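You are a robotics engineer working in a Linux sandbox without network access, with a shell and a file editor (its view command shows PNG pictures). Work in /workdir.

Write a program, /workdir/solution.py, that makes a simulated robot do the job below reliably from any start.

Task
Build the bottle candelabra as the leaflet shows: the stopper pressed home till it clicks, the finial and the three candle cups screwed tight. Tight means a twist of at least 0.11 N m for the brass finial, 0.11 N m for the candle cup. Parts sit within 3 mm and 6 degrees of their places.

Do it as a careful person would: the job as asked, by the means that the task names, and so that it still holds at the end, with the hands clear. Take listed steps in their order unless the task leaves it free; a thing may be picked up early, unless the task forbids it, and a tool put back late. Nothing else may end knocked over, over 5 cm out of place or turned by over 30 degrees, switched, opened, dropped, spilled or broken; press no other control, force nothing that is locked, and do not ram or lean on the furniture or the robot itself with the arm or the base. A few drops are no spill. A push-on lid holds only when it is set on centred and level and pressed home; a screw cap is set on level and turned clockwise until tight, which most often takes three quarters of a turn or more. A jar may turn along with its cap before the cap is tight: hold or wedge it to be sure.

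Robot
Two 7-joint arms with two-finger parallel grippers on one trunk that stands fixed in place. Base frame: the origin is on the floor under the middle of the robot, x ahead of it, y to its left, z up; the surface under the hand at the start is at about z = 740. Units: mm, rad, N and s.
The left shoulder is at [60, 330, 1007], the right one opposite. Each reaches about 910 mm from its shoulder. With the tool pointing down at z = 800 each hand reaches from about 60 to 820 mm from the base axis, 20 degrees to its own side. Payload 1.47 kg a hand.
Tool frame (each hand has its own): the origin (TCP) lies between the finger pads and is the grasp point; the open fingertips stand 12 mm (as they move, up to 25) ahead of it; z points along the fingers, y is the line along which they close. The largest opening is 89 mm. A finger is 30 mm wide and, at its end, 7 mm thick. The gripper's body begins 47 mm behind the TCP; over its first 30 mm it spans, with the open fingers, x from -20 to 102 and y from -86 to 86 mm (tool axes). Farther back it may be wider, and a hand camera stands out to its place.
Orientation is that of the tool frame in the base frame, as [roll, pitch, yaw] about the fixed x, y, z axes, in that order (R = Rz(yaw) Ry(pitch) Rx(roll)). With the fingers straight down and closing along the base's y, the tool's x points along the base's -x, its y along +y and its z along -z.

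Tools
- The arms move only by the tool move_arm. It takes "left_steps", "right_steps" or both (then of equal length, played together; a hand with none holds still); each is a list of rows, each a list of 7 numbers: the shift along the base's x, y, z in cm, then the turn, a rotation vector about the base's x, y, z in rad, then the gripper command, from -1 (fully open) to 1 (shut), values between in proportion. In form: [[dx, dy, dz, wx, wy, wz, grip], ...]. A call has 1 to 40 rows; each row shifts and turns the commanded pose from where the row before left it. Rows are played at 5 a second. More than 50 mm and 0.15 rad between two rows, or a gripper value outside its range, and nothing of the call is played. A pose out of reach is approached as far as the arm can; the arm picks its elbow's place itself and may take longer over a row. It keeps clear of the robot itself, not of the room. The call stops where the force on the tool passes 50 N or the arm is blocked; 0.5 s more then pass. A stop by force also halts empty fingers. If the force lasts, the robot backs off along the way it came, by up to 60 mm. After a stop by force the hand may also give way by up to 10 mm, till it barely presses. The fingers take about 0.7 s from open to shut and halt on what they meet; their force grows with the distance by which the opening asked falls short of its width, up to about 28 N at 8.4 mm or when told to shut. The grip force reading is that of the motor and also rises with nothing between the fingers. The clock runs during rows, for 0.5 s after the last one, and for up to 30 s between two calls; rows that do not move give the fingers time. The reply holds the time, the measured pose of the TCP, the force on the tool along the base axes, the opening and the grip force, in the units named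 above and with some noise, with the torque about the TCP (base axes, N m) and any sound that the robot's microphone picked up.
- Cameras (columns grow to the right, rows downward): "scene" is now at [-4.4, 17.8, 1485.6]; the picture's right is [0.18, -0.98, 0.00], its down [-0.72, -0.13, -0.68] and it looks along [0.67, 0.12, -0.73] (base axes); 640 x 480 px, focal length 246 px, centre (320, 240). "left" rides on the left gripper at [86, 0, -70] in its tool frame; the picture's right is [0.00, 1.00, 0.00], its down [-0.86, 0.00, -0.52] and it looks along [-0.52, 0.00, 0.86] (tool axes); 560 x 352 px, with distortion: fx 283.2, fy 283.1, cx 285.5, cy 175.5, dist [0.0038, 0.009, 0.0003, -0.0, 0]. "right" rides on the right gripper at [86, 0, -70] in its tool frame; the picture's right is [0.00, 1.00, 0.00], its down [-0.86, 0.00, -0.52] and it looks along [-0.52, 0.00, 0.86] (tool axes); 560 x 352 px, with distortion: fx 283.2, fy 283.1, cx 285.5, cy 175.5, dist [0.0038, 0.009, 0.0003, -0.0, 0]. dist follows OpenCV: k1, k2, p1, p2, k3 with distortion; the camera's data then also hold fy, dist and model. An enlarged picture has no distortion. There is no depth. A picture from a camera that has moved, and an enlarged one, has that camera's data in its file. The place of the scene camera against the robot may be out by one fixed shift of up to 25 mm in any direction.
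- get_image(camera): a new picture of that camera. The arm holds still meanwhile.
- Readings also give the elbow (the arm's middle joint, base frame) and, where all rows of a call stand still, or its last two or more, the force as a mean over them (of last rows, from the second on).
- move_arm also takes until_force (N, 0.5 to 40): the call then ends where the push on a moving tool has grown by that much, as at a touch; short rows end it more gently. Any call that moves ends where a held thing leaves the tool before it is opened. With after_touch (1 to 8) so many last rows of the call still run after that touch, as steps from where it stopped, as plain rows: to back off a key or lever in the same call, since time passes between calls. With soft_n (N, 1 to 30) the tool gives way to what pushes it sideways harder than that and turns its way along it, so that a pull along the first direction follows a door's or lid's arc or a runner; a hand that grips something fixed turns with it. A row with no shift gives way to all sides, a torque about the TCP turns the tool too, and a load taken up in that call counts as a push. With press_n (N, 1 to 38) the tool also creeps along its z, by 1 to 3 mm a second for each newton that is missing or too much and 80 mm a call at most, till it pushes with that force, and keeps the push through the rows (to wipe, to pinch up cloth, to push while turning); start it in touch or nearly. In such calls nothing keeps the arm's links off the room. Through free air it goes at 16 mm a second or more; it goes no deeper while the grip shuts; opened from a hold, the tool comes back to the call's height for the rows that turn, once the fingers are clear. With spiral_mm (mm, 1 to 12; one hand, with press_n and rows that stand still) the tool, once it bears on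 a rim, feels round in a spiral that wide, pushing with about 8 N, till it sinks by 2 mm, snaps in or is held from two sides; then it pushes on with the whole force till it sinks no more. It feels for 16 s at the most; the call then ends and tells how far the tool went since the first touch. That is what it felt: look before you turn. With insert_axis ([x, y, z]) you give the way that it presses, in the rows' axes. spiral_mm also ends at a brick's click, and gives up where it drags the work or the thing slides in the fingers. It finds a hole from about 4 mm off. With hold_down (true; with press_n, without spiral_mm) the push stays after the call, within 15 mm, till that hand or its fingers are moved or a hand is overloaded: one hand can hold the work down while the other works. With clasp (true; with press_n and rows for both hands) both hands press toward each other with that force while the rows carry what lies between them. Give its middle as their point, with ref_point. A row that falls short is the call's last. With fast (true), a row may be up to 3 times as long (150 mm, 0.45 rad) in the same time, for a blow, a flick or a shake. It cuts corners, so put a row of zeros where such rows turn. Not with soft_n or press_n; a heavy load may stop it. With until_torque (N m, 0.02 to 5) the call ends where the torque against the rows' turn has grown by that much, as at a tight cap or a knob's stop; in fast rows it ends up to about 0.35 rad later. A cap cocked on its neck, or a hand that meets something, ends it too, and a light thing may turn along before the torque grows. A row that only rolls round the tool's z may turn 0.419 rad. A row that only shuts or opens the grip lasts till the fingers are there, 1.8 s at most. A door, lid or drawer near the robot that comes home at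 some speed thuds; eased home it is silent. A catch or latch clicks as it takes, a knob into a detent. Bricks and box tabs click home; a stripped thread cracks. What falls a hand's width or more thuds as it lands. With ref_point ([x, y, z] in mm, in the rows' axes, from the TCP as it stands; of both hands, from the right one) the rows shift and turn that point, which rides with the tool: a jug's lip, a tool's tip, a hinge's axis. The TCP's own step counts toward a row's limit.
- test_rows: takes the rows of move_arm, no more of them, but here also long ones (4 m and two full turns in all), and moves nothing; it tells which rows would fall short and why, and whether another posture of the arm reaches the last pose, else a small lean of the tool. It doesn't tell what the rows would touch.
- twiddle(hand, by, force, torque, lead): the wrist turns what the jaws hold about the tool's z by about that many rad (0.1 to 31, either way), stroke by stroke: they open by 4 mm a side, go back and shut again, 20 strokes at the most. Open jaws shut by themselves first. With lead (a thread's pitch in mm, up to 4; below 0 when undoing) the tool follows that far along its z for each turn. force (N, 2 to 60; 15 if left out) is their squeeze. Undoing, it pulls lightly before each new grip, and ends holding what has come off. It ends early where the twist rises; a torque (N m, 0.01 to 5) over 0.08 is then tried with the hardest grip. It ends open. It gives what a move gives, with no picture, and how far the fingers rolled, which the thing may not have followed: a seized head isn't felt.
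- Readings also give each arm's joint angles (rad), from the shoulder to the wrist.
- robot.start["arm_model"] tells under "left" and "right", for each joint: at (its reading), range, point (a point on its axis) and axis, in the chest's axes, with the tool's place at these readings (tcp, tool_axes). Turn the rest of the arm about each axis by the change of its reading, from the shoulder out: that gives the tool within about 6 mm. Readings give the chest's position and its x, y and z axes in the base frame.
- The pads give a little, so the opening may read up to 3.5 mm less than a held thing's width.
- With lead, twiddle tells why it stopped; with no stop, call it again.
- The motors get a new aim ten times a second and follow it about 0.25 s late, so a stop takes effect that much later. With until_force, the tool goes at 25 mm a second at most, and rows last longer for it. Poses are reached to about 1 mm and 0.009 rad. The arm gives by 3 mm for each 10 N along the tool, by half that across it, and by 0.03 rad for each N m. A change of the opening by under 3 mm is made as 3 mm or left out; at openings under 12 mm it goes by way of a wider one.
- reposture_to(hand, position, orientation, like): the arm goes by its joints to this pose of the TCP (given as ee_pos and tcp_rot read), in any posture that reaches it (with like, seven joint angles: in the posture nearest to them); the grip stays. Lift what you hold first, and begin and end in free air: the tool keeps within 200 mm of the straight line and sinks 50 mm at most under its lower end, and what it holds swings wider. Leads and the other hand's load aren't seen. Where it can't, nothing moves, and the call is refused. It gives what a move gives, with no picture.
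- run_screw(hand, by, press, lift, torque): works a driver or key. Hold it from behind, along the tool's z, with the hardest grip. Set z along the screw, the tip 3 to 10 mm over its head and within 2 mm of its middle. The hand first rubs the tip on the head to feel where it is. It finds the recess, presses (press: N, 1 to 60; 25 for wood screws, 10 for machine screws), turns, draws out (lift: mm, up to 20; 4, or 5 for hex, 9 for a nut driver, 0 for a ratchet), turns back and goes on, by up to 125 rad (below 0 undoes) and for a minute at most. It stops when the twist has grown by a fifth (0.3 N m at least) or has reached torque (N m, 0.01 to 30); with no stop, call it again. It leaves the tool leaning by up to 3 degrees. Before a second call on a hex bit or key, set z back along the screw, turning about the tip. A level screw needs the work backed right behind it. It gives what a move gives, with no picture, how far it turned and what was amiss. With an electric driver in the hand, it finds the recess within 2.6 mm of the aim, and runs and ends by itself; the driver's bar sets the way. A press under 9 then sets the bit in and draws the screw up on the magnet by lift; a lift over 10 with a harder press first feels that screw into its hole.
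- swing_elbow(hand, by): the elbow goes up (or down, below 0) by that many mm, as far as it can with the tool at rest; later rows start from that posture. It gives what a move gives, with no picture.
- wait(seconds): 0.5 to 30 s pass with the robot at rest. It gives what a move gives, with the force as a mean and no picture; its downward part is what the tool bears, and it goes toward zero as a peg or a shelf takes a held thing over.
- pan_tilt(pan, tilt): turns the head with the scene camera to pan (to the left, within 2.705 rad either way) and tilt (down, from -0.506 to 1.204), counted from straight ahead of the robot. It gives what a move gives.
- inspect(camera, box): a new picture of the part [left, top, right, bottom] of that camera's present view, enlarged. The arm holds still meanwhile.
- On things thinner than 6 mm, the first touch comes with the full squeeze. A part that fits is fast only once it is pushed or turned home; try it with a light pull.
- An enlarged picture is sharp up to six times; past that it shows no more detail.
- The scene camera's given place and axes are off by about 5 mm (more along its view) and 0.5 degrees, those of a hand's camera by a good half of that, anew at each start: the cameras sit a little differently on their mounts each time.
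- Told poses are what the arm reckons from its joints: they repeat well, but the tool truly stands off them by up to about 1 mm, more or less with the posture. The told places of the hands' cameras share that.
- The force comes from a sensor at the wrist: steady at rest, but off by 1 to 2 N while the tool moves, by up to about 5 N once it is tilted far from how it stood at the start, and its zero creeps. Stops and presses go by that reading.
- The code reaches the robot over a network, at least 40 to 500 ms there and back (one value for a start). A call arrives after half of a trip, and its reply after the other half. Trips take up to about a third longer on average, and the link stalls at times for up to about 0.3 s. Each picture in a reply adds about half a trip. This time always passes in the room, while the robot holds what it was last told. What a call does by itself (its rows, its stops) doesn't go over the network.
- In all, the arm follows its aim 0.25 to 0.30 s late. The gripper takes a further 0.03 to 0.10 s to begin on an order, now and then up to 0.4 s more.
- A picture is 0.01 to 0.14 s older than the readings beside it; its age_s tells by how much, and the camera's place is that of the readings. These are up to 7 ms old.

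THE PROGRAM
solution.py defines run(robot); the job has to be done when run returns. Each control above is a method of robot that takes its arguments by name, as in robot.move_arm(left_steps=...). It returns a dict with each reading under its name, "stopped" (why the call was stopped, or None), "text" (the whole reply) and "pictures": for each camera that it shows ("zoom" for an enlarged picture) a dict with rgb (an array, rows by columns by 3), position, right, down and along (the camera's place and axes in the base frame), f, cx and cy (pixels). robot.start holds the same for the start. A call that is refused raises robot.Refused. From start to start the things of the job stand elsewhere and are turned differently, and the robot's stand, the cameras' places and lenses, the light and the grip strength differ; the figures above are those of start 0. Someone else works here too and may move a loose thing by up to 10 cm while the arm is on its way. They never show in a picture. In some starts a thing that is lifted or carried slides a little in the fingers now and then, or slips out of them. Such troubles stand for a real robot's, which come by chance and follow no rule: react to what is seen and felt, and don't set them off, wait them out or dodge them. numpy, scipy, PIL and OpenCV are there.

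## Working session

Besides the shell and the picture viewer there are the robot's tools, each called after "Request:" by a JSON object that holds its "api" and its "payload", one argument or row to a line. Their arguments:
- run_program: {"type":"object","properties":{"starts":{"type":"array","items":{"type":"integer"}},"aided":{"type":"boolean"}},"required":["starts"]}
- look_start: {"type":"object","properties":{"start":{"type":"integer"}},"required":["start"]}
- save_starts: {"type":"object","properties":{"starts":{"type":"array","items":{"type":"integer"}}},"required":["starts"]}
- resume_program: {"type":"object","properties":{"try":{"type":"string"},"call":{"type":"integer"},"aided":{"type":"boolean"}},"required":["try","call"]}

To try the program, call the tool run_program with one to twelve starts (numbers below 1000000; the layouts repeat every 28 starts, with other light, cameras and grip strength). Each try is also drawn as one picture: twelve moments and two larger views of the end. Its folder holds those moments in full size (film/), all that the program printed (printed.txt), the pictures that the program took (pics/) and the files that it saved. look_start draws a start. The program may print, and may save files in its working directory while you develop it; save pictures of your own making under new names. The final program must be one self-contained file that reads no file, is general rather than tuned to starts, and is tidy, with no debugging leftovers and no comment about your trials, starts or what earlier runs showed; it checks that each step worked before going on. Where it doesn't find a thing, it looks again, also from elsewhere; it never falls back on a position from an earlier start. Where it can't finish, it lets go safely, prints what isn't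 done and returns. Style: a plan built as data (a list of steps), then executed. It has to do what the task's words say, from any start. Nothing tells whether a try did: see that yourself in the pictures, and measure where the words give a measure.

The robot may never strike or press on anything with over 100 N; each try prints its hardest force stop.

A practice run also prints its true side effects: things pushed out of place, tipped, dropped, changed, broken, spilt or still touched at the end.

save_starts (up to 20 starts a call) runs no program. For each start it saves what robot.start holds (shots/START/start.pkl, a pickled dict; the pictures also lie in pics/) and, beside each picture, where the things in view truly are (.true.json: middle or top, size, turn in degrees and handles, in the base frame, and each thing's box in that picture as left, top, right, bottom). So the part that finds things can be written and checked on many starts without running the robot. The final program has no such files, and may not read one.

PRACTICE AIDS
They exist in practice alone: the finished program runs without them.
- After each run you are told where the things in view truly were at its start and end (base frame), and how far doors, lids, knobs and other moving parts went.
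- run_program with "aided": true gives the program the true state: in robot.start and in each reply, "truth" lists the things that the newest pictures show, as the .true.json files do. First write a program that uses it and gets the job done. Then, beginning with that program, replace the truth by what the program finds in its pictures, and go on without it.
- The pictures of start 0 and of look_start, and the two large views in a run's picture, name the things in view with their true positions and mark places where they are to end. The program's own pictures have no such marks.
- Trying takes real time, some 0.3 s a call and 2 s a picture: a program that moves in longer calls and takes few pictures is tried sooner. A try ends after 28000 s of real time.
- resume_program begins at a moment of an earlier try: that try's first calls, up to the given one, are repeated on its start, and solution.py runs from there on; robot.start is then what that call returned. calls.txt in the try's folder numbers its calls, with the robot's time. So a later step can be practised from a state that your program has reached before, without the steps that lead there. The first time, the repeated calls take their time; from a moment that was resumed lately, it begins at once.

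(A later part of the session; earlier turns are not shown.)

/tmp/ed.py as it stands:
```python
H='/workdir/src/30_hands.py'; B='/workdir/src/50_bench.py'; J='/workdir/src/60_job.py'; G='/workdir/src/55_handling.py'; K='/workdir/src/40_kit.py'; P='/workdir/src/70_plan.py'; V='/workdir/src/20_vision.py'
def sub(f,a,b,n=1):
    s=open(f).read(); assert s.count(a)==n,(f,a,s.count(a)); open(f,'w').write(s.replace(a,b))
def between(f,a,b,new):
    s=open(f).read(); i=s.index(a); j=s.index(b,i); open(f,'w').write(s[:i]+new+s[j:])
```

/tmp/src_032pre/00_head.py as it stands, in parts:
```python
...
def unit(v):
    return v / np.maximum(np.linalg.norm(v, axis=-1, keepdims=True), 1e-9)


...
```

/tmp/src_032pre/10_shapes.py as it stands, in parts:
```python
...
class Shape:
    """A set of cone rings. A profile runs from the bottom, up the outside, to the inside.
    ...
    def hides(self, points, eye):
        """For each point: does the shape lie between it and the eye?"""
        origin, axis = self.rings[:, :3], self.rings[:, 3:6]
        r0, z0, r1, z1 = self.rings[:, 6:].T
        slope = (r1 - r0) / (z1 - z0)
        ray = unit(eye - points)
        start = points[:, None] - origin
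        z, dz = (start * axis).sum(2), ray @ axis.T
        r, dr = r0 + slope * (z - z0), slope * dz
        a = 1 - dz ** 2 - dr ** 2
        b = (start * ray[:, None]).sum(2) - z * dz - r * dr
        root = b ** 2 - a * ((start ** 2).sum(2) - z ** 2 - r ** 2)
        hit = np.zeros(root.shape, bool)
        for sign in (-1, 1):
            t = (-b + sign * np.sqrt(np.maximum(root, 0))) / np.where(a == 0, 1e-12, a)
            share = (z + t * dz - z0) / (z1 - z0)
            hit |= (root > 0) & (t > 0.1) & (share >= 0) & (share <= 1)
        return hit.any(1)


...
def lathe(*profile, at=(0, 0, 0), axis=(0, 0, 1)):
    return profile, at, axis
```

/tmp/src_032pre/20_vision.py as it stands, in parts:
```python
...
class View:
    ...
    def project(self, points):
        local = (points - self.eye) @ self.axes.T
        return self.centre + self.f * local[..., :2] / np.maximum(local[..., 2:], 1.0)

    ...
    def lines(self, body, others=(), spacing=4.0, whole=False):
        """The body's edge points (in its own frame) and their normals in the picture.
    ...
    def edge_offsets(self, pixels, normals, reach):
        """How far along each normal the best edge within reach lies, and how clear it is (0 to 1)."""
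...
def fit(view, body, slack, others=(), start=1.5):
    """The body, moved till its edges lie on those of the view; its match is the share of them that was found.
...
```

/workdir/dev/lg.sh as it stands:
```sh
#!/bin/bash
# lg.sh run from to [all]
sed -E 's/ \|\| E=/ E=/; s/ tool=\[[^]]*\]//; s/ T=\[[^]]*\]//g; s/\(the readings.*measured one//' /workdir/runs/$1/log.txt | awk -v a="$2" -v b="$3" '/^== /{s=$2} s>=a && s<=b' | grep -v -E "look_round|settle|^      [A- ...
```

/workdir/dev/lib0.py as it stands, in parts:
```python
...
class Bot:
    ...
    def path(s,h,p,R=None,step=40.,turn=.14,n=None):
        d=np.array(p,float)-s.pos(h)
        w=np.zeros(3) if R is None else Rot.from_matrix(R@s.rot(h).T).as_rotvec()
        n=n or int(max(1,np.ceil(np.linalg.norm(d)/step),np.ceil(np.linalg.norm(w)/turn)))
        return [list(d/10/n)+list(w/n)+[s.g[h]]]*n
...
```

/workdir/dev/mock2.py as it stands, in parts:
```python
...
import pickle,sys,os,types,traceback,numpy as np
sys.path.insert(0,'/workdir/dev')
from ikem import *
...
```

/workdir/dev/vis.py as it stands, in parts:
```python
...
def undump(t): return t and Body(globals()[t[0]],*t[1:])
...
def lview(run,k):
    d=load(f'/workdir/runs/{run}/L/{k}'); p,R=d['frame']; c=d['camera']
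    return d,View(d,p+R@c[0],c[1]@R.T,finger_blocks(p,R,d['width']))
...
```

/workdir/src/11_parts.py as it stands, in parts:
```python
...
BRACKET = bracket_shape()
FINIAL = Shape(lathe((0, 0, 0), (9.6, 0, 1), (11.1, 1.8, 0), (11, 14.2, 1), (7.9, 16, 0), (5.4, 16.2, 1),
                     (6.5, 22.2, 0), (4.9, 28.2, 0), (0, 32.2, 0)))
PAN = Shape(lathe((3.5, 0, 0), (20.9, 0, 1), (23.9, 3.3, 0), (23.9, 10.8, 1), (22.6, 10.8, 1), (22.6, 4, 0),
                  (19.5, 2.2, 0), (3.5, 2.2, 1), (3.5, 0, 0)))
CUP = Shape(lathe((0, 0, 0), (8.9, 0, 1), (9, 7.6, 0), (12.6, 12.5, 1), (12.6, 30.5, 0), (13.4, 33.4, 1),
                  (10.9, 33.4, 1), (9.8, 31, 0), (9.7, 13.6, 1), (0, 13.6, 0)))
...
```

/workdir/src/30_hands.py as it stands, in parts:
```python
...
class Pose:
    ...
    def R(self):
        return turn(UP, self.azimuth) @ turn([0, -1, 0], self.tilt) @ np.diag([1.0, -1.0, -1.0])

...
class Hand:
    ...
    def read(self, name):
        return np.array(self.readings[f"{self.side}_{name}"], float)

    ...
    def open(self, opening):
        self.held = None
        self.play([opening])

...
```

View /tmp/m.png

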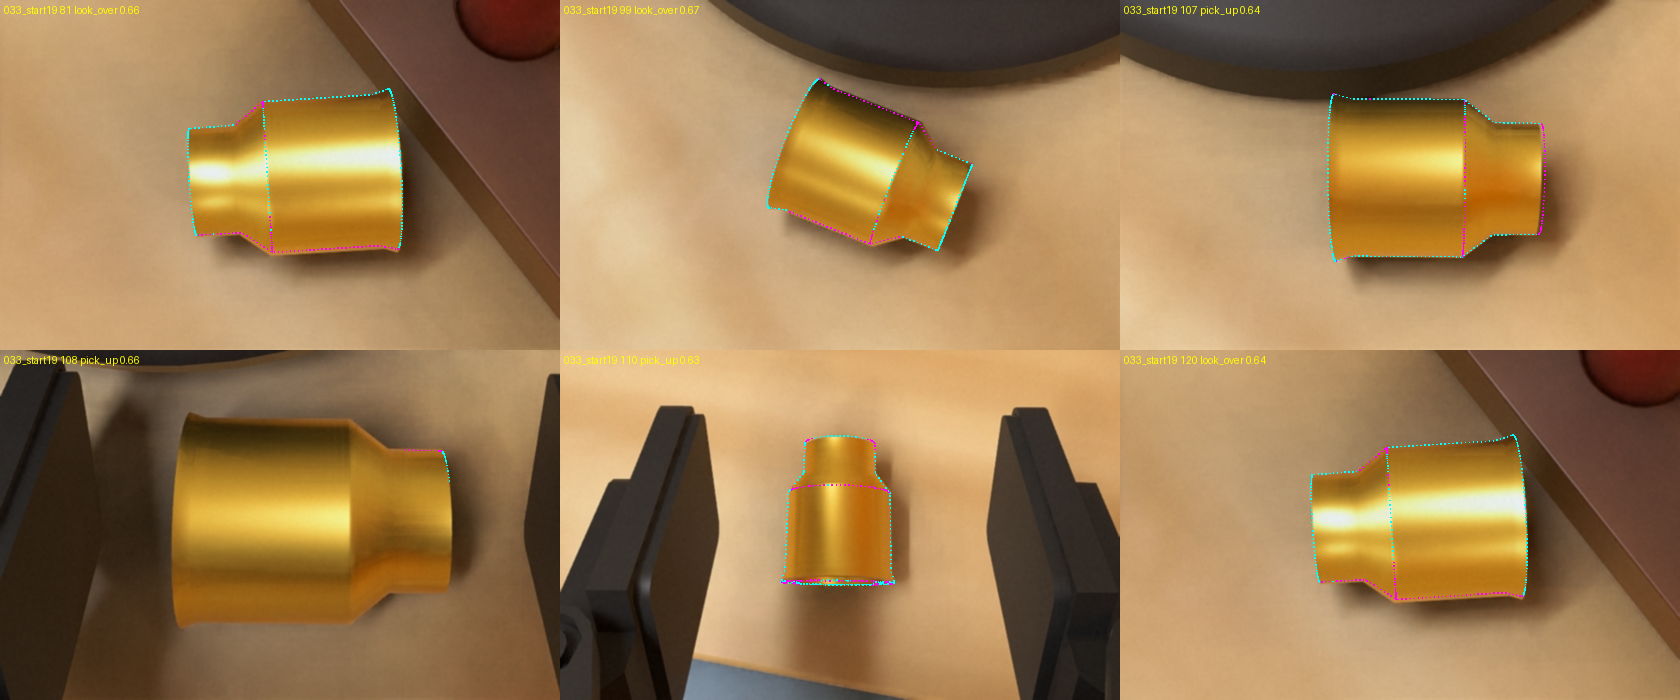

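```bash
cd /workdir && grep -H -E "^   L[0-9]+ " runs/03[013]*/log.txt | awk '{for(i=1;i<=NF;i++) if($i ~ /^lean=/){l=substr($i,6)+0}} l>25' | grep -E "tilt (6|7|8|9|1[0-9][0-9])[0-9]*$" | sed -E 's/runs.//; s/.log.txt://; s/ d=\[[^]]*\]//; s/ tool=\[[^]]*\]//; s/ yaw=[^ ]*//' | awk '{split($0,a,"p=\\["); split(a[2],p," "); split($0,b,"true \\["); split(b[2],t," "); d=sqrt((p[1]-t[1])^2+(p[2]-t[2])^2); if(d<90) print}' | cut -c1-130 | sort -k4,4 -s | head -150
```

```text
030_start11   L5 look_over BOTTLE m=0.91 p=[687.6 175.2 775.2] lean=88.8 | true [687 250] z[741 814] yaw 0.0 tilt 89
030_start11   L6 pick_up BOTTLE m=0.91 p=[686.8 174.9 776.7] lean=88.8 | true [687 250] z[741 814] yaw 0.0 tilt 89
030_start11   L7 pick_up BOTTLE m=0.85 p=[687.0 174.9 776.5] lean=89.1 | true [687 250] z[741 814] yaw 0.0 tilt 89
030_start11   L8 fetch BOTTLE m=0.75 p=[685.5 175.2 826.5] lean=89.1 | true [686 250] z[792 864] yaw 0.0 tilt 90
031_start11   L91 look_over CANDLE m=0.97 p=[803.3 123.6 747.8] lean=88.4 | true [831 105] z[738 761] yaw 59.0 tilt 90
033_start17   L132 look_over CANDLE m=0.94 p=[906.0 -298.3 747.2] lean=88.1 | true [934 -278] z[736 763] yaw -56.0 tilt 90
033_start17   L143 pick_up CANDLE m=0.86 p=[906.3 -298.4 749.5] lean=89.5 | true [934 -278] z[736 763] yaw -56.0 tilt 90
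033_start17   L144 pick_up CANDLE m=0.92 p=[905.9 -297.5 747.9] lean=89.8 | true [934 -278] z[736 763] yaw -56.0 tilt 90
033_start17   L145 fetch CANDLE m=0.98 p=[906.2 -298.4 798.2] lean=90.0 | true [935 -279] z[786 813] yaw -56.0 tilt 90
033_start17   L146 pick_up CANDLE m=0.92 p=[579.4 -175.0 758.4] lean=90.0 | true [572 -139] z[745 772] yaw 11.0 tilt 90
033_start17   L147 pick_up CANDLE m=0.84 p=[579.0 -174.8 757.5] lean=90.0 | true [572 -139] z[745 772] yaw 11.0 tilt 90
033_start17   L148 fetch CANDLE m=0.87 p=[553.3 -37.6 806.4] lean=90.9 | true [546 -1] z[795 821] yaw 11.0 tilt 90
033_start19   L158 look_over CANDLE m=0.90 p=[906.9 -57.5 747.2] lean=88.8 | true [905 -93] z[739 760] yaw -3.0 tilt 90
033_start19   L169 pick_up CANDLE m=0.93 p=[907.1 -57.7 747.5] lean=87.9 | true [905 -93] z[739 760] yaw -3.0 tilt 90
033_start19   L170 pick_up CANDLE m=0.91 p=[907.1 -57.2 747.1] lean=87.6 | true [904 -92] z[739 760] yaw -4.0 tilt 90
033_start19   L171 fetch CANDLE m=0.97 p=[934.3 -72.5 791.9] lean=87.9 | true [907 -94] z[782 807] yaw -51.0 tilt 90
033_start19   L177 look_over CANDLE m=0.90 p=[621.7 -21.7 755.8] lean=88.8 | true [603 7] z[746 771] yaw -148.0 tilt 90
033_start19   L178 pick_up CANDLE m=0.90 p=[621.7 -22.0 756.8] lean=89.4 | true [603 7] z[746 771] yaw -148.0 tilt 90
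033_start19   L179 pick_up CANDLE m=0.93 p=[621.6 -22.5 756.4] lean=89.0 | true [603 7] z[746 771] yaw -148.0 tilt 90
033_start19   L184 look_over CANDLE m=0.94 p=[589.1 -24.9 756.2] lean=88.7 | true [600 8] z[746 771] yaw 161.0 tilt 90
033_start19   L185 pick_up CANDLE m=0.97 p=[589.5 -24.1 757.3] lean=89.4 | true [600 8] z[746 771] yaw 161.0 tilt 90
033_start19   L186 pick_up CANDLE m=0.95 p=[589.1 -24.1 756.6] lean=89.3 | true [600 8] z[745 771] yaw 161.0 tilt 90
033_start19   L187 fetch CANDLE m=0.96 p=[576.8 -62.0 805.5] lean=89.3 | true [587 -29] z[795 820] yaw 161.0 tilt 90
033_start19   L188 pick_up CANDLE m=0.88 p=[576.8 -187.9 756.7] lean=89.3 | true [571 -154] z[746 771] yaw -171.0 tilt 90
033_start19   L189 pick_up CANDLE m=0.78 p=[576.8 -188.9 755.5] lean=89.4 | true [571 -154] z[745 771] yaw -171.0 tilt 90
033_start19   L190 fetch CANDLE m=0.91 p=[553.1 -51.0 805.7] lean=88.1 | true [547 -16] z[795 821] yaw -170.0 tilt 90
033_start20   L137 look_over CANDLE m=0.69 p=[807.2 -31.8 767.7] lean=96.9 | true [782 -10] z[747 773] yaw -110.0 tilt 87
033_start20   L150 look_over CANDLE m=0.69 p=[807.9 -31.7 765.4] lean=96.2 | true [782 -10] z[747 773] yaw -110.0 tilt 87
033_start20   L153 look_over CANDLE m=0.56 p=[795.9 -19.7 763.6] lean=96.0 | true [782 -10] z[747 773] yaw -110.0 tilt 87
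033_start20   L155 look_over CANDLE m=0.33 FAIL p=[751.0 48.5 760.5] lean=26.4 | true [782 -10] z[747 773] yaw -110.0 tilt 87
033_start20   L156 look_over CANDLE m=0.73 p=[808.7 -29.0 762.0] lean=98.2 | true [782 -10] z[747 773] yaw -110.0 tilt 87
033_start20   L158 look_over CANDLE m=0.93 p=[753.5 8.5 754.8] lean=85.1 | true [782 -10] z[747 773] yaw -110.0 tilt 87
033_start20   L160 look_over CANDLE m=0.93 p=[753.7 9.5 754.7] lean=85.4 | true [782 -10] z[747 773] yaw -110.0 tilt 87
031_start0   L88 look_over CUP m=0.73 p=[620.6 -101.7 761.4] lean=90.1 | true [606 -109] z[745 779] yaw -60.0 tilt 90
031_start0   L89 pick_up CUP m=0.74 p=[620.7 -100.3 762.0] lean=90.3 | true [606 -109] z[745 779] yaw -60.0 tilt 90
031_start0   L90 pick_up CUP m=0.80 p=[620.5 -100.7 762.1] lean=90.2 | true [606 -109] z[745 779] yaw -60.0 tilt 90
031_start0   L91 fetch CUP m=0.89 p=[620.4 -99.9 809.7] lean=89.8 | true [605 -109] z[794 829] yaw -60.0 tilt 90
031_start11   L62 look_over CUP m=0.74 p=[812.9 -110.4 753.4] lean=91.0 | true [826 -121] z[738 768] yaw -128.0 tilt 90
031_start11   L76 look_over CUP m=0.18 FAIL p=[823.6 -102.6 775.6] lean=176.8 | true [826 -121] z[738 768] yaw -128.0 tilt 90
031_start11   L77 look_over CUP m=0.33 FAIL p=[819.0 -126.4 772.9] lean=178.0 | true [826 -121] z[738 768] yaw -128.0 tilt 90
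031_start11   L79 look_over CUP m=0.72 p=[813.5 -109.9 750.7] lean=89.6 | true [826 -121] z[738 768] yaw -128.0 tilt 90
031_start11   L81 look_over CUP m=0.43 FAIL p=[823.5 -122.4 776.1] lean=172.6 | true [826 -121] z[738 768] yaw -128.0 tilt 90
031_start11   L82 look_over CUP m=0.80 p=[814.1 -111.2 751.2] lean=89.1 | true [826 -121] z[738 768] yaw -128.0 tilt 90
031_start11   L84 look_over CUP m=0.72 p=[813.5 -110.3 751.1] lean=89.5 | true [826 -121] z[738 768] yaw -128.0 tilt 90
031_start11   L90 look_over CUP m=0.70 p=[814.0 -110.9 750.4] lean=89.7 | true [826 -121] z[738 768] yaw -128.0 tilt 90
031_start3   L114 look_over CUP m=0.72 p=[618.0 -26.1 760.6] lean=66.4 | true [621 -10] z[745 787] yaw 43.0 tilt 66
031_start3   L125 look_over CUP m=0.75 p=[617.3 -25.3 759.8] lean=66.1 | true [620 -10] z[744 788] yaw 40.0 tilt 66
031_start4   L83 look_over CUP m=0.73 p=[623.7 -4.9 758.9] lean=89.4 | true [613 9] z[749 775] yaw 36.0 tilt 90
031_start4   L88 look_over CUP m=0.79 p=[622.3 -5.5 764.4] lean=92.4 | true [613 9] z[749 775] yaw 36.0 tilt 90
031_start4   L94 look_over CUP m=0.63 p=[624.0 -5.3 759.5] lean=89.9 | true [613 9] z[749 775] yaw 36.0 tilt 90
031_start4   L98 look_over CUP m=0.25 FAIL p=[605.3 19.1 796.4] lean=170.3 | true [613 9] z[749 775] yaw 36.0 tilt 90
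031_start4   L100 look_over CUP m=0.65 p=[624.1 -5.1 759.2] lean=89.8 | true [613 9] z[749 775] yaw 36.0 tilt 90
031_start4   L103 look_over CUP m=0.10 FAIL p=[592.0 42.2 794.2] lean=177.1 | true [613 9] z[749 775] yaw 36.0 tilt 90
031_start4   L104 look_over CUP m=0.65 p=[624.0 -5.3 759.5] lean=90.0 | true [613 9] z[749 775] yaw 36.0 tilt 90
031_start4   L114 look_over CUP m=0.71 p=[623.8 -5.2 758.6] lean=89.7 | true [613 9] z[749 775] yaw 36.0 tilt 90
033_start18   L79 look_over CUP m=0.66 p=[666.3 -74.3 760.1] lean=89.8 | true [682 -78] z[745 779] yaw 79.0 tilt 90
033_start18   L83 look_over CUP m=0.66 p=[666.2 -74.0 760.0] lean=89.1 | true [682 -78] z[745 779] yaw 79.0 tilt 90
033_start18   L96 look_over CUP m=0.66 p=[666.0 -74.3 760.3] lean=90.0 | true [682 -78] z[745 779] yaw 79.0 tilt 90
033_start18   L97 look_over CUP m=0.76 p=[655.2 -170.9 759.8] lean=89.4 | true [663 -157] z[745 779] yaw -29.0 tilt 90
033_start18   L99 look_over CUP m=0.68 p=[665.9 -74.3 760.0] lean=89.3 | true [682 -78] z[745 779] yaw 79.0 tilt 90
033_start18   L100 pick_up CUP m=0.74 p=[666.3 -74.4 761.0] lean=89.8 | true [682 -78] z[745 779] yaw 79.0 tilt 90
033_start18   L101 pick_up CUP m=0.73 p=[665.6 -74.6 762.4] lean=90.1 | true [682 -78] z[745 779] yaw 79.0 tilt 90
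033_start18   L102 fetch CUP m=0.71 p=[587.6 -59.0 808.2] lean=89.4 | true [604 -62] z[793 828] yaw 80.0 tilt 90
033_start18   L103 pick_up CUP m=0.75 p=[654.7 -171.0 758.2] lean=89.8 | true [663 -157] z[745 779] yaw -29.0 tilt 90
033_start18   L104 pick_up CUP m=0.84 p=[654.5 -171.2 759.4] lean=89.8 | true [663 -157] z[745 779] yaw -29.0 tilt 90
033_start18   L105 fetch CUP m=0.81 p=[653.5 -171.2 805.0] lean=89.6 | true [662 -157] z[792 824] yaw -29.0 tilt 90
033_start18   L106 pick_up CUP m=0.85 p=[560.7 -120.9 761.1] lean=89.4 | true [570 -136] z[746 777] yaw -149.0 tilt 90
033_start18   L107 pick_up CUP m=0.84 p=[560.8 -121.0 761.3] lean=89.8 | true [570 -136] z[746 777] yaw -149.0 tilt 90
033_start18   L108 fetch CUP m=0.87 p=[561.1 -121.9 810.9] lean=89.9 | true [570 -137] z[795 828] yaw -149.0 tilt 90
033_start18   L115 pick_up CUP m=0.89 p=[611.2 -226.7 761.4] lean=89.2 | true [611 -210] z[748 776] yaw -178.0 tilt 90
033_start18   L116 pick_up CUP m=0.83 p=[611.4 -226.2 762.1] lean=89.9 | true [611 -210] z[748 776] yaw -178.0 tilt 90
033_start18   L117 fetch CUP m=0.82 p=[610.7 -227.0 811.4] lean=89.7 | true [610 -210] z[798 825] yaw -178.0 tilt 90
033_start19   L78 look_over CUP m=0.56 FAIL p=[663.8 -71.6 759.9] lean=89.8 | true [677 -82] z[744 780] yaw 57.0 tilt 90
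033_start19   L81 look_over CUP m=0.66 p=[663.6 -71.7 759.1] lean=89.9 | true [677 -82] z[744 780] yaw 57.0 tilt 90
033_start19   L82 look_over CUP m=0.66 p=[663.9 -72.4 759.8] lean=89.8 | true [677 -82] z[744 780] yaw 57.0 tilt 90
033_start19   L97 look_over CUP m=0.36 FAIL p=[676.8 -91.3 776.9] lean=166.6 | true [677 -82] z[744 780] yaw 57.0 tilt 90
033_start19   L98 look_over CUP m=0.63 p=[664.1 -72.4 759.6] lean=89.7 | true [677 -82] z[744 780] yaw 57.0 tilt 90
033_start19   L99 look_over CUP m=0.67 p=[632.8 -17.4 759.3] lean=89.8 | true [622 -5] z[745 779] yaw 36.0 tilt 90
033_start19   L102 look_over CUP m=0.65 p=[663.7 -72.2 759.7] lean=89.8 | true [677 -82] z[744 780] yaw 57.0 tilt 90
033_start19   L103 look_over CUP m=0.64 p=[664.0 -71.8 760.0] lean=89.8 | true [677 -82] z[744 780] yaw 57.0 tilt 90
033_start19   L107 pick_up CUP m=0.64 p=[632.2 -18.4 761.9] lean=90.1 | true [622 -5] z[745 779] yaw 36.0 tilt 90
033_start19   L108 pick_up CUP m=0.66 p=[632.5 -17.9 760.2] lean=90.0 | true [622 -5] z[745 779] yaw 36.0 tilt 90
033_start19   L109 fetch CUP m=0.82 p=[567.6 -66.6 813.0] lean=91.2 | true [557 -53] z[795 829] yaw 36.0 tilt 90
033_start19   L110 pick_up CUP m=0.63 p=[585.6 -144.2 763.4] lean=92.4 | true [569 -147] z[748 776] yaw 99.0 tilt 90
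033_start19   L111 pick_up CUP m=0.77 p=[586.2 -144.0 762.4] lean=90.2 | true [569 -147] z[748 776] yaw 99.0 tilt 90
033_start19   L112 fetch CUP m=0.78 p=[586.4 -144.2 810.0] lean=89.6 | true [569 -147] z[798 826] yaw 100.0 tilt 90
033_start19   L120 look_over CUP m=0.64 p=[663.6 -71.2 759.5] lean=89.9 | true [677 -82] z[744 780] yaw 57.0 tilt 90
033_start19   L123 look_over CUP m=0.65 p=[663.8 -71.8 759.5] lean=89.9 | true [677 -82] z[744 780] yaw 57.0 tilt 90
033_start19   L124 look_over CUP m=0.56 FAIL p=[732.2 -95.0 759.4] lean=75.2 | true [677 -82] z[744 780] yaw 57.0 tilt 90
033_start19   L125 look_over CUP m=0.61 p=[664.5 -71.6 759.6] lean=89.8 | true [677 -82] z[744 780] yaw 57.0 tilt 90
033_start19   L130 look_over CUP m=0.74 p=[663.1 -73.0 758.5] lean=89.8 | true [677 -82] z[744 780] yaw 57.0 tilt 90
033_start19   L131 pick_up CUP m=0.86 p=[662.5 -72.4 761.9] lean=90.6 | true [677 -82] z[744 780] yaw 57.0 tilt 90
033_start19   L132 pick_up CUP m=0.87 p=[664.1 -72.7 761.0] lean=90.1 | true [677 -82] z[744 780] yaw 57.0 tilt 90
033_start19   L133 fetch CUP m=0.82 p=[546.5 2.4 809.4] lean=90.7 | true [560 -6] z[793 830] yaw 58.0 tilt 90
033_start19   L134 pick_up CUP m=0.80 p=[577.9 -166.8 760.4] lean=89.5 | true [574 -150] z[745 779] yaw -170.0 tilt 90
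033_start19   L135 pick_up CUP m=0.82 p=[577.6 -166.9 761.0] lean=89.6 | true [574 -150] z[745 779] yaw -170.0 tilt 90
033_start19   L136 fetch CUP m=0.90 p=[577.1 -167.3 808.7] lean=89.5 | true [574 -150] z[794 828] yaw -170.0 tilt 90
033_start20   L85 look_over CUP m=0.76 p=[556.6 -93.2 762.3] lean=90.0 | true [562 -110] z[744 780] yaw -163.0 tilt 90
033_start20   L98 look_over CUP m=0.75 p=[556.4 -93.1 762.3] lean=90.1 | true [562 -110] z[744 780] yaw -163.0 tilt 90
033_start20   L99 look_over CUP m=0.76 p=[653.9 -145.1 759.7] lean=89.5 | true [661 -131] z[745 779] yaw -25.0 tilt 90
033_start20   L100 pick_up CUP m=0.65 p=[654.4 -145.6 760.1] lean=89.7 | true [661 -131] z[745 779] yaw -25.0 tilt 90
033_start20   L101 pick_up CUP m=0.80 p=[653.9 -145.1 760.0] lean=89.5 | true [661 -131] z[745 779] yaw -25.0 tilt 90
033_start20   L102 fetch CUP m=0.81 p=[650.3 -140.1 808.4] lean=89.1 | true [663 -130] z[794 827] yaw -50.0 tilt 91
033_start20   L103 pick_up CUP m=0.79 p=[556.6 -92.9 762.0] lean=90.1 | true [562 -110] z[744 780] yaw -163.0 tilt 90
033_start20   L104 pick_up CUP m=0.78 p=[556.6 -93.0 761.7] lean=90.1 | true [562 -110] z[744 780] yaw -163.0 tilt 90
033_start20   L105 fetch CUP m=0.76 p=[556.1 -92.6 809.7] lean=93.9 | true [561 -110] z[793 829] yaw -163.0 tilt 90
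033_start20   L106 pick_up CUP m=0.72 p=[628.4 -99.4 762.0] lean=89.8 | true [612 -106] z[744 780] yaw 112.0 tilt 90
033_start20   L107 pick_up CUP m=0.60 p=[628.3 -99.3 762.3] lean=90.2 | true [612 -106] z[744 780] yaw 112.0 tilt 90
033_start20   L108 fetch CUP m=0.76 p=[628.6 -99.6 809.2] lean=89.8 | true [612 -106] z[793 830] yaw 112.0 tilt 90
033_start20   L115 pick_up CUP m=0.85 p=[614.9 -241.9 761.1] lean=89.3 | true [615 -225] z[746 777] yaw 1.0 tilt 90
033_start20   L116 pick_up CUP m=0.82 p=[614.9 -241.6 761.4] lean=90.0 | true [615 -225] z[746 777] yaw 1.0 tilt 90
033_start20   L117 fetch CUP m=0.84 p=[614.4 -242.1 810.5] lean=89.9 | true [614 -225] z[795 827] yaw 1.0 tilt 90
033_start18   L27 look_over FINIAL m=0.41 FAIL p=[613.5 205.1 762.8] lean=167.8 | true [614 198] z[746 773] yaw 160.0 tilt 90
033_start18   L28 look_over FINIAL m=0.79 p=[619.0 212.8 759.6] lean=91.2 | true [614 198] z[746 773] yaw 160.0 tilt 90
033_start18   L29 pick_up FINIAL m=0.72 p=[618.9 212.1 760.0] lean=91.1 | true [614 198] z[746 773] yaw 160.0 tilt 90
033_start18   L30 pick_up FINIAL m=0.68 p=[619.1 212.2 760.1] lean=91.0 | true [614 198] z[746 773] yaw 160.0 tilt 90
033_start18   L31 fetch FINIAL m=0.46 FAIL p=[619.4 213.6 810.0] lean=90.9 | true [613 198] z[794 822] yaw 154.0 tilt 92
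033_start18   L32 pick_up FINIAL m=0.82 p=[684.6 270.3 760.5] lean=91.7 | true [668 271] z[746 773] yaw 95.0 tilt 90
033_start18   L33 pick_up FINIAL m=0.81 p=[684.7 270.3 758.9] lean=91.3 | true [668 271] z[746 773] yaw 95.0 tilt 90
033_start18   L34 fetch FINIAL m=0.86 p=[684.8 270.5 809.0] lean=90.4 | true [668 271] z[796 824] yaw 95.0 tilt 90
031_start0   L30 look_over PAN m=0.94 p=[662.7 -44.3 758.9] lean=179.8 | true [662 -43] z[749 760] yaw 103.0 tilt 180
031_start0   L38 look_over PAN m=0.96 p=[662.2 -43.7 758.4] lean=179.8 | true [662 -43] z[749 760] yaw 103.0 tilt 180
031_start0   L44 pick_up PAN m=0.94 p=[662.5 -43.4 758.5] lean=179.9 | true [662 -43] z[749 760] yaw 103.0 tilt 180
031_start0   L46 look_over PAN m=0.97 p=[662.9 -44.1 759.1] lean=179.8 | true [662 -43] z[749 760] yaw 103.0 tilt 180
031_start0   L48 look_over PAN m=0.89 p=[662.9 -44.8 758.7] lean=178.7 | true [662 -43] z[749 760] yaw 103.0 tilt 180
031_start0   L49 pick_up PAN m=0.98 p=[662.7 -44.3 758.5] lean=179.2 | true [662 -43] z[749 760] yaw 103.0 tilt 180
031_start0   L50 pick_up PAN m=0.98 p=[662.5 -43.9 758.3] lean=179.6 | true [662 -43] z[749 760] yaw 103.0 tilt 180
031_start0   L51 fetch PAN m=1.00 p=[662.5 -44.7 807.7] lean=179.3 | true [662 -44] z[798 809] yaw 103.0 tilt 180
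031_start0   L52 pick_up PAN m=0.94 p=[560.7 -239.5 759.7] lean=179.6 | true [560 -239] z[749 760] yaw 28.0 tilt 180
031_start0   L53 pick_up PAN m=0.96 p=[561.0 -239.7 759.5] lean=179.7 | true [560 -239] z[749 760] yaw 28.0 tilt 180
031_start0   L54 fetch PAN m=0.98 p=[560.7 -240.3 809.1] lean=179.7 | true [560 -239] z[799 810] yaw 28.0 tilt 180
031_start4   L47 look_over PAN m=0.99 p=[630.3 -15.3 759.7] lean=179.7 | true [630 -14] z[749 760] yaw -126.0 tilt 180
031_start4   L48 pick_up PAN m=0.99 p=[630.8 -15.4 759.5] lean=179.8 | true [630 -14] z[749 760] yaw -126.0 tilt 180
031_start4   L49 pick_up PAN m=0.98 p=[630.5 -15.7 759.3] lean=179.9 | true [630 -14] z[749 760] yaw -126.0 tilt 180
031_start4   L50 fetch PAN m=0.95 p=[630.4 -15.0 809.4] lean=179.9 | true [629 -14] z[799 810] yaw -126.0 tilt 180
033_start17   L70 look_over PAN m=0.95 p=[633.4 -5.1 768.1] lean=159.3 | true [634 -4] z[748 777] yaw -131.0 tilt 159
033_start17   L71 pick_up PAN m=1.00 p=[633.7 -4.7 768.2] lean=159.4 | true [634 -4] z[748 777] yaw -131.0 tilt 159
033_start17   L72 pick_up PAN m=0.97 p=[633.7 -4.7 767.7] lean=159.2 | true [634 -4] z[748 777] yaw -131.0 tilt 159
033_start17   L73 fetch PAN m=0.98 p=[613.6 -40.0 817.1] lean=159.0 | true [615 -39] z[799 828] yaw -131.0 tilt 159
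033_start17   L74 pick_up PAN m=0.98 p=[570.7 -180.3 760.3] lean=179.5 | true [570 -181] z[749 760] yaw 126.0 tilt 180
033_start17   L75 pick_up PAN m=0.95 p=[570.4 -180.3 759.9] lean=179.7 | true [570 -181] z[749 760] yaw 126.0 tilt 180
033_start17   L76 fetch PAN m=0.97 p=[569.6 -179.4 809.7] lean=179.5 | true [569 -180] z[799 810] yaw 126.0 tilt 180
033_start19   L39 look_over PAN m=0.49 FAIL p=[843.2 -33.9 741.7] lean=173.4 | true [842 -35] z[740 751] yaw -178.0 tilt 180
033_start19   L40 look_over PAN m=0.95 p=[841.5 -35.4 750.8] lean=179.8 | true [842 -35] z[740 751] yaw -178.0 tilt 180
033_start19   L51 pick_up PAN m=1.00 p=[841.6 -35.1 750.7] lean=179.9 | true [842 -35] z[740 751] yaw -178.0 tilt 180
033_start19   L52 pick_up PAN m=1.00 p=[841.7 -35.0 750.6] lean=179.9 | true [842 -35] z[740 751] yaw -178.0 tilt 180
033_start19   L53 fetch PAN m=0.99 p=[841.8 -34.4 799.3] lean=179.4 | true [842 -35] z[790 801] yaw -177.0 tilt 180
033_start19   L55 look_over PAN m=0.95 p=[584.6 -147.4 760.0] lean=179.8 | true [584 -147] z[749 760] yaw 67.0 tilt 180
033_start19   L56 pick_up PAN m=0.98 p=[584.8 -147.3 759.7] lean=179.9 | true [584 -147] z[749 760] yaw 67.0 tilt 180
033_start19   L57 pick_up PAN m=0.97 p=[584.9 -147.1 759.6] lean=179.9 | true [584 -147] z[749 760] yaw 67.0 tilt 180
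```

```bash
cd /workdir && cat > /tmp/e.py <<'E'
exec(open('/tmp/ed.py').read())
S='/workdir/src/10_shapes.py'
sub(S,"        ray = unit(eye - points)\n","        ray, far = unit(eye - points), np.linalg.norm(eye - points, axis=1, keepdims=True)\n")
sub(S,"(root > 0) & (t > 0.1) & (share","(root > 0) & (t > 0.1) & (t < far) & (share")
E
python3 /tmp/e.py
cat > /tmp/prof.py <<'E'
import sys,re,glob; sys.path.insert(0,'/workdir/dev')
from vis import *
name=sys.argv[1]; shape0=globals()[name]
def looks(pat):
    out=[]
    for f in sorted(glob.glob(pat)):
        for l in open(f):
            m=re.match(rf'   L(\d+) (\w+) {name} m=([\d.]+) p=\[(\S+) (\S+) .*lean=([\d.]+).*true \[(\S+) (\S+)\].*tilt (\d+)',l)
            if m and float(m[3])>.6 and abs(float(m[6])-float(m[9]))<6 and np.hypot(float(m[4])-float(m[7]),float(m[5])-float(m[8]))<20: out.append((f.split('/')[-2],int(m[1]),float(m[6])>25))
    return out
L=looks('/workdir/runs/03[013]*/log.txt'); rng=np.random.default_rng(0)
ly=[l for l in L if l[2]]; st=[l for l in L if not l[2]]; print(len(ly),len(st))
pick=[ly[i] for i in rng.permutation(len(ly))[:24]]+[st[i] for i in rng.permutation(len(st))[:20]]
data=[]
for r,k,lying in pick:
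    d,v=lview(r,k); data.append((v,undump(d['fit']),[undump(o) for o in d['others'] if np.linalg.norm(o[1]-d['fit'][1])<70],d['slack'],lying))
prof={'CUP':[[0, 0, 0], [8.9, 0, 1], [9, 7.6, 0], [12.6, 12.5, 1], [12.6, 30.5, 0], [13.4, 33.4, 1],[10.9, 33.4, 1], [9.8, 31, 0], [9.7, 13.6, 1], [0, 13.6, 0]],
 'FINIAL':[[0, 0, 0], [9.6, 0, 1], [11.1, 1.8, 0], [11, 14.2, 1], [7.9, 16, 0], [5.4, 16.2, 1],[6.5, 22.2, 0], [4.9, 28.2, 0], [0, 32.2, 0]]}[name]
prof=np.array(prof,float)
def score(p):
    sh=Shape(lathe(*map(tuple,p))); m=[]
    for v,b,o,s,l in data:
        b=fit(v,replace(b,shape=sh),s,o,.6); own,n=v.lines(b,o); off,cl=v.edge_offsets(v.project(b.p+own@b.R.T),n,3)
        m.append((b.match,np.mean(cl*np.exp(-(off/1.0)**2))))
    m=np.array(m); l=np.array([d[4] for d in data]); return m[:,1].mean(),m[l,0].mean(),m[~l,0].mean()
best=score(prof); print(best,flush=True)
moves={'CUP':[[(1,0),(2,0)],[(3,0),(4,0)],[(1,0)],[(2,0)],[(2,1)],[(3,1)],[(3,0)],[(4,0)],[(4,1)],[(5,0)],[(5,1),(6,1)],[(6,0)]],
 'FINIAL':[[(1,0)],[(2,0),(3,0)],[(2,0)],[(2,1)],[(3,1)],[(4,0)],[(4,1),(5,1)],[(5,0)],[(6,0)],[(6,1)],[(7,0)],[(7,1)],[(8,1)]]}[name]
for step in (.2,.1):
  for mv in moves:
    for sg in (1,-1):
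        ok=False
        while True:
            p=prof.copy()
            for i in mv: p[i]+=sg*step*(1 if i[1]==0 or i[0] in(5,6) and name=='CUP' else 2)
            s=score(p)
            if s[0]<best[0]+.001: break
            best,prof,ok=s,p,True
        if ok: break
  print(np.round(best,3),prof.round(2).tolist(),flush=True)
E
(timeout 570 python3 /tmp/prof.py CUP > /tmp/p1.txt 2>&1 & timeout 570 python3 /tmp/prof.py FINIAL > /tmp/p2.txt 2>&1; wait); cat /tmp/p1.txt /tmp/p2.txt
```

```text
70 174
(np.float64(0.7171200642012875), np.float64(0.7450458899532366), np.float64(0.9284085665536347))
[0.77 0.87 0.92] [[0.0, 0.0, 0.0], [8.9, 0.0, 1.0], [9.2, 7.2, 0.0], [13.0, 12.5, 1.0], [12.8, 30.5, 0.0], [13.4, 33.4, 1.0], [10.9, 33.4, 1.0], [9.8, 31.0, 0.0], [9.7, 13.6, 1.0], [0.0, 13.6, 0.0]]
[0.81 0.87 0.95] [[0.0, 0.0, 0.0], [8.9, 0.0, 1.0], [9.2, 7.2, 0.0], [12.9, 12.5, 1.0], [12.9, 30.5, 0.0], [13.5, 33.4, 1.0], [10.9, 33.4, 1.0], [9.8, 31.0, 0.0], [9.7, 13.6, 1.0], [0.0, 13.6, 0.0]]
6 58
(np.float64(0.7324127539868827), np.float64(0.7857108625288777), np.float64(0.9000449935865988))
[0.76 0.83 0.91] [[0.0, 0.0, 0.0], [9.0, 0.0, 1.0], [11.1, 1.8, 0.0], [11.0, 14.2, 1.0], [7.9, 16.0, 0.0], [5.4, 16.2, 1.0], [6.5, 21.8, 0.0], [4.9, 28.2, 0.0], [0.0, 32.2, 0.0]]
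[0.77 0.85 0.92] [[0.0, 0.0, 0.0], [9.0, 0.0, 1.0], [11.2, 1.8, 0.0], [11.0, 14.2, 1.0], [7.9, 16.0, 0.0], [5.5, 16.2, 1.0], [6.5, 21.8, 0.0], [4.9, 28.2, 0.0], [0.0, 32.2, 0.0]]
```

```bash
cd /workdir && cat > /tmp/e.py <<'E'
exec(open('/tmp/ed.py').read())
S='/workdir/src/10_shapes.py'
sub(S,"(8.9, 0, 1), (9, 7.6, 0), (12.6, 12.5, 1), (12.6, 30.5, 0), (13.4, 33.4, 1)","(8.9, 0, 1), (9.2, 7.2, 0), (12.9, 12.5, 1), (12.9, 30.5, 0), (13.5, 33.4, 1)")
sub(S,"(9.6, 0, 1), (11.1, 1.8, 0), (11, 14.2, 1), (7.9, 16, 0), (5.4, 16.2, 1),","(9, 0, 1), (11.2, 1.8, 0), (11, 14.2, 1), (7.9, 16, 0), (5.5, 16.2, 1),")
sub(S,"(6.5, 22.2, 0)","(6.5, 21.8, 0)")
E
python3 /tmp/e.py; W=175 dev/lg.sh 033_start17 11 11 | grep -E -B7 "no longer|not where" | sed -E 's/ e=\[[^]]*\]//' | head -40;  W=175 dev/lg.sh 033_start19 21 21 | grep -E -B9 -A3 "did not get" | sed -E 's/ e=\[[^]]*\]//'
```

```text
   L51 pick_up PAN m=0.62 p=[659.6 -14.4 753.0] d=[0.7 -1.2 1.4] lean=8.5 yaw=0.7 | true [657 -16] z[748 776] yaw -14.0 tilt 22
#303 [714] _play r1 p=[625.3 -52.5 831.3] az=47.9/48 t=55.2 F=[-0.1 -0.9 0.3] w=71.0  
#304 [714] _play r1 p=[626.3 -51.3 830.2] az=47.8/48 t=54.8 F=[0.0 -1.0 0.2] w=71.0  
#305 [716] _play r1 p=[625.2 -51.5 831.3] az=47.9/48 t=54.8 F=[0.0 -1.2 0.2] w=71.0  
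#306 [716] _play r1 p=[625.6 -52.1 831.1] az=47.8/48 t=55.2 F=[0.1 -1.0 0.3] w=71.0  
#307 [720] _play r13 p=[652.8 -22.4 781.5] az=47.8/48 t=55.2 F=[0.0 -1.1 0.3] w=71.0  
   L52 pick_up PAN m=0.47 FAIL p=[659.4 -14.8 753.9] d=[-0.2 -0.4 0.9] lean=8.5 yaw=0.8 | true [657 -16] z[748 776] yaw -14.0 tilt 22
   MISHAP the pan is no longer between the fingers
--
   L56 pick_up PAN m=0.67 p=[658.5 -14.4 750.2] d=[-0.3 -1.2 -1.2] lean=7.8 yaw=1.2 | true [657 -16] z[748 776] yaw -14.0 tilt 22
#337 [801] _play l1 p=[626.1 -53.7 827.9] az=50.2/50 t=54.8 F=[-0.7 1.4 -1.3] w=71.0  
#338 [803] _play l1 p=[626.0 -52.6 829.0] az=50.2/50 t=54.9 F=[-0.5 1.5 -1.4] w=71.0  
#339 [804] _play l1 p=[626.5 -53.8 828.3] az=50.3/50 t=55.2 F=[-0.8 1.5 -1.2] w=71.0  
#340 [805] _play l1 p=[626.2 -52.3 828.1] az=50.3/50 t=55.2 F=[-0.8 1.6 -1.1] w=71.0  
#341 [808] _play l13 p=[651.0 -22.4 777.9] az=49.9/50 t=54.9 F=[-0.7 1.4 -1.3] w=71.0  
   L57 pick_up PAN m=0.45 FAIL p=[658.2 -14.6 750.0] d=[-0.3 -0.1 -0.1] lean=7.9 yaw=1.3 | true [657 -16] z[748 776] yaw -14.0 tilt 22
   MISHAP the pan is no longer between the fingers
--
   L76 fetch PAN m=0.97 p=[569.6 -179.4 809.7] d=[0.1 0.4 0.0] lean=179.5 yaw=75.7 | true [569 -180] z[799 810] yaw 126.0 tilt 180
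#440 [1057] _play r35 p=[570.1 -247.3 809.8] az=-88.4/-88 t=-32.9 F=[-0.1 -0.8 0.0] w=47.5   | true [569 -226] z[768 829] yaw -2.0 tilt 79
#441 [1058] swing_elbow right p=[570.1 -247.5 809.6]
#442 [1062] _play r13 p=[570.4 -247.9 784.3] az=-88.6/-88 t=-32.9 F=[0.0 -1.1 0.8] w=47.5   | true [570 -226] z[742 804] yaw -2.0 tilt 79
#443 [1063] _play r1 p=[570.2 -247.5 784.3] az=-88.6/-88 t=-33.0 F=[-0.1 -0.8 0.3] w=59.1  
#444 [1072] _play r36 p=[569.9 -222.9 832.1] az=91.7/92 t=-0.2 F=[0.0 -0.7 -0.1] w=71.3  
   L77 pick_up PAN m=0.18 FAIL p=[572.8 -235.9 771.8] d=[2.6 -5.4 -0.1] lean=79.4 yaw=23.9 | true [566 -252] z[749 760] yaw -31.0 tilt 0
   MISHAP the pan is not where it was seen
#1030 [2488] swing_elbow right p=[575.6 -70.9 828.4]
   L178 pick_up CANDLE m=0.90 p=[621.7 -22.0 756.8] d=[-0.1 -0.3 -1.0] lean=89.4 yaw=124.8 | true [603 7] z[746 771] yaw -148.0 tilt 90
#1032 [2490] _play r1 p=[574.7 -71.4 826.9] az=72.3/72 t=42.0 F=[0.8 0.1 -0.1] w=88.7  
#1033 [2490] _play r1 p=[575.6 -69.9 827.3] az=72.4/72 t=41.9 F=[0.7 0.0 -0.1] w=88.7  
#1034 [2491] _play r1 p=[575.9 -71.5 827.1] az=72.4/72 t=41.9 F=[0.5 -0.2 0.0] w=88.7  
#1035 [2492] _play r1 p=[574.8 -70.4 827.0] az=72.3/72 t=42.4 F=[0.3 0.2 -0.3] w=88.7  
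#1036 [2497] _play r19 p=[598.9 6.2 776.5] az=72.4/72 t=42.0 F=[0.7 -0.2 0.1] w=88.7  
   L179 pick_up CANDLE m=0.93 p=[621.6 -22.5 756.4] d=[-0.1 -0.5 -0.4] lean=89.0 yaw=123.6 | true [603 7] z[746 771] yaw -148.0 tilt 90
#1038 [2499] _play r1 p=[599.9 4.7 778.0] az=72.6/72 t=41.9 F=[1.3 -0.6 1.0] w=18.8 row 1 (right hand): the held thing left the tool; the commanded pose is no
   MISHAP the right hand did not get there: stopped in row 1 (right hand): the held thing left the tool; the commanded pose is now the measured one
#1039 [2500] _play r1 p=[599.6 4.9 777.8] az=72.6/73 t=41.9 F=[0.8 -0.1 -0.2] w=42.8  
#1040 [2501] _play r5 p=[575.4 -72.1 827.9] az=72.5/73 t=41.9 F=[0.7 -0.1 0.2] w=42.8  
#1041 [2505] _play r13 p=[679.5 -400.2 960.1] az=-6.0/-6 t=25.0 F=[0.6 0.0 0.2] w=42.8  Traceback (most recent call last):
  File "/tmp/e.py", line 3, in <module>
    sub(S,"(8.9, 0, 1), (9, 7.6, 0), (12.6, 12.5, 1), (12.6, 30.5, 0), (13.4, 33.4, 1)","(8.9, 0, 1), (9.2, 7.2, 0), (12.9, 12.5, 1), (12.9, 30.5, 0), (13.5, 33.4, 1)")
    ~~~^^^^^^^^^^^^^^^^^^^^^^^^^^^^^^^^^^^^^^^^^^^^^^^^^^^^^^^^^^^^^^^^^^^^^^^^^^^^^^^^^^^^^^^^^^^^^^^^^^^^^^^^^^^^^^^^^^^^^^^^^^^^^^^^^^^^^^^^^^^^^^^^^^^^^^^^^^^^^^^^^
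  File "<string>", line 3, in sub
AssertionError: ('/workdir/src/10_shapes.py', '(8.9, 0, 1), (9, 7.6, 0), (12.6, 12.5, 1), (12.6, 30.5, 0), (13.4, 33.4, 1)', 0)
```

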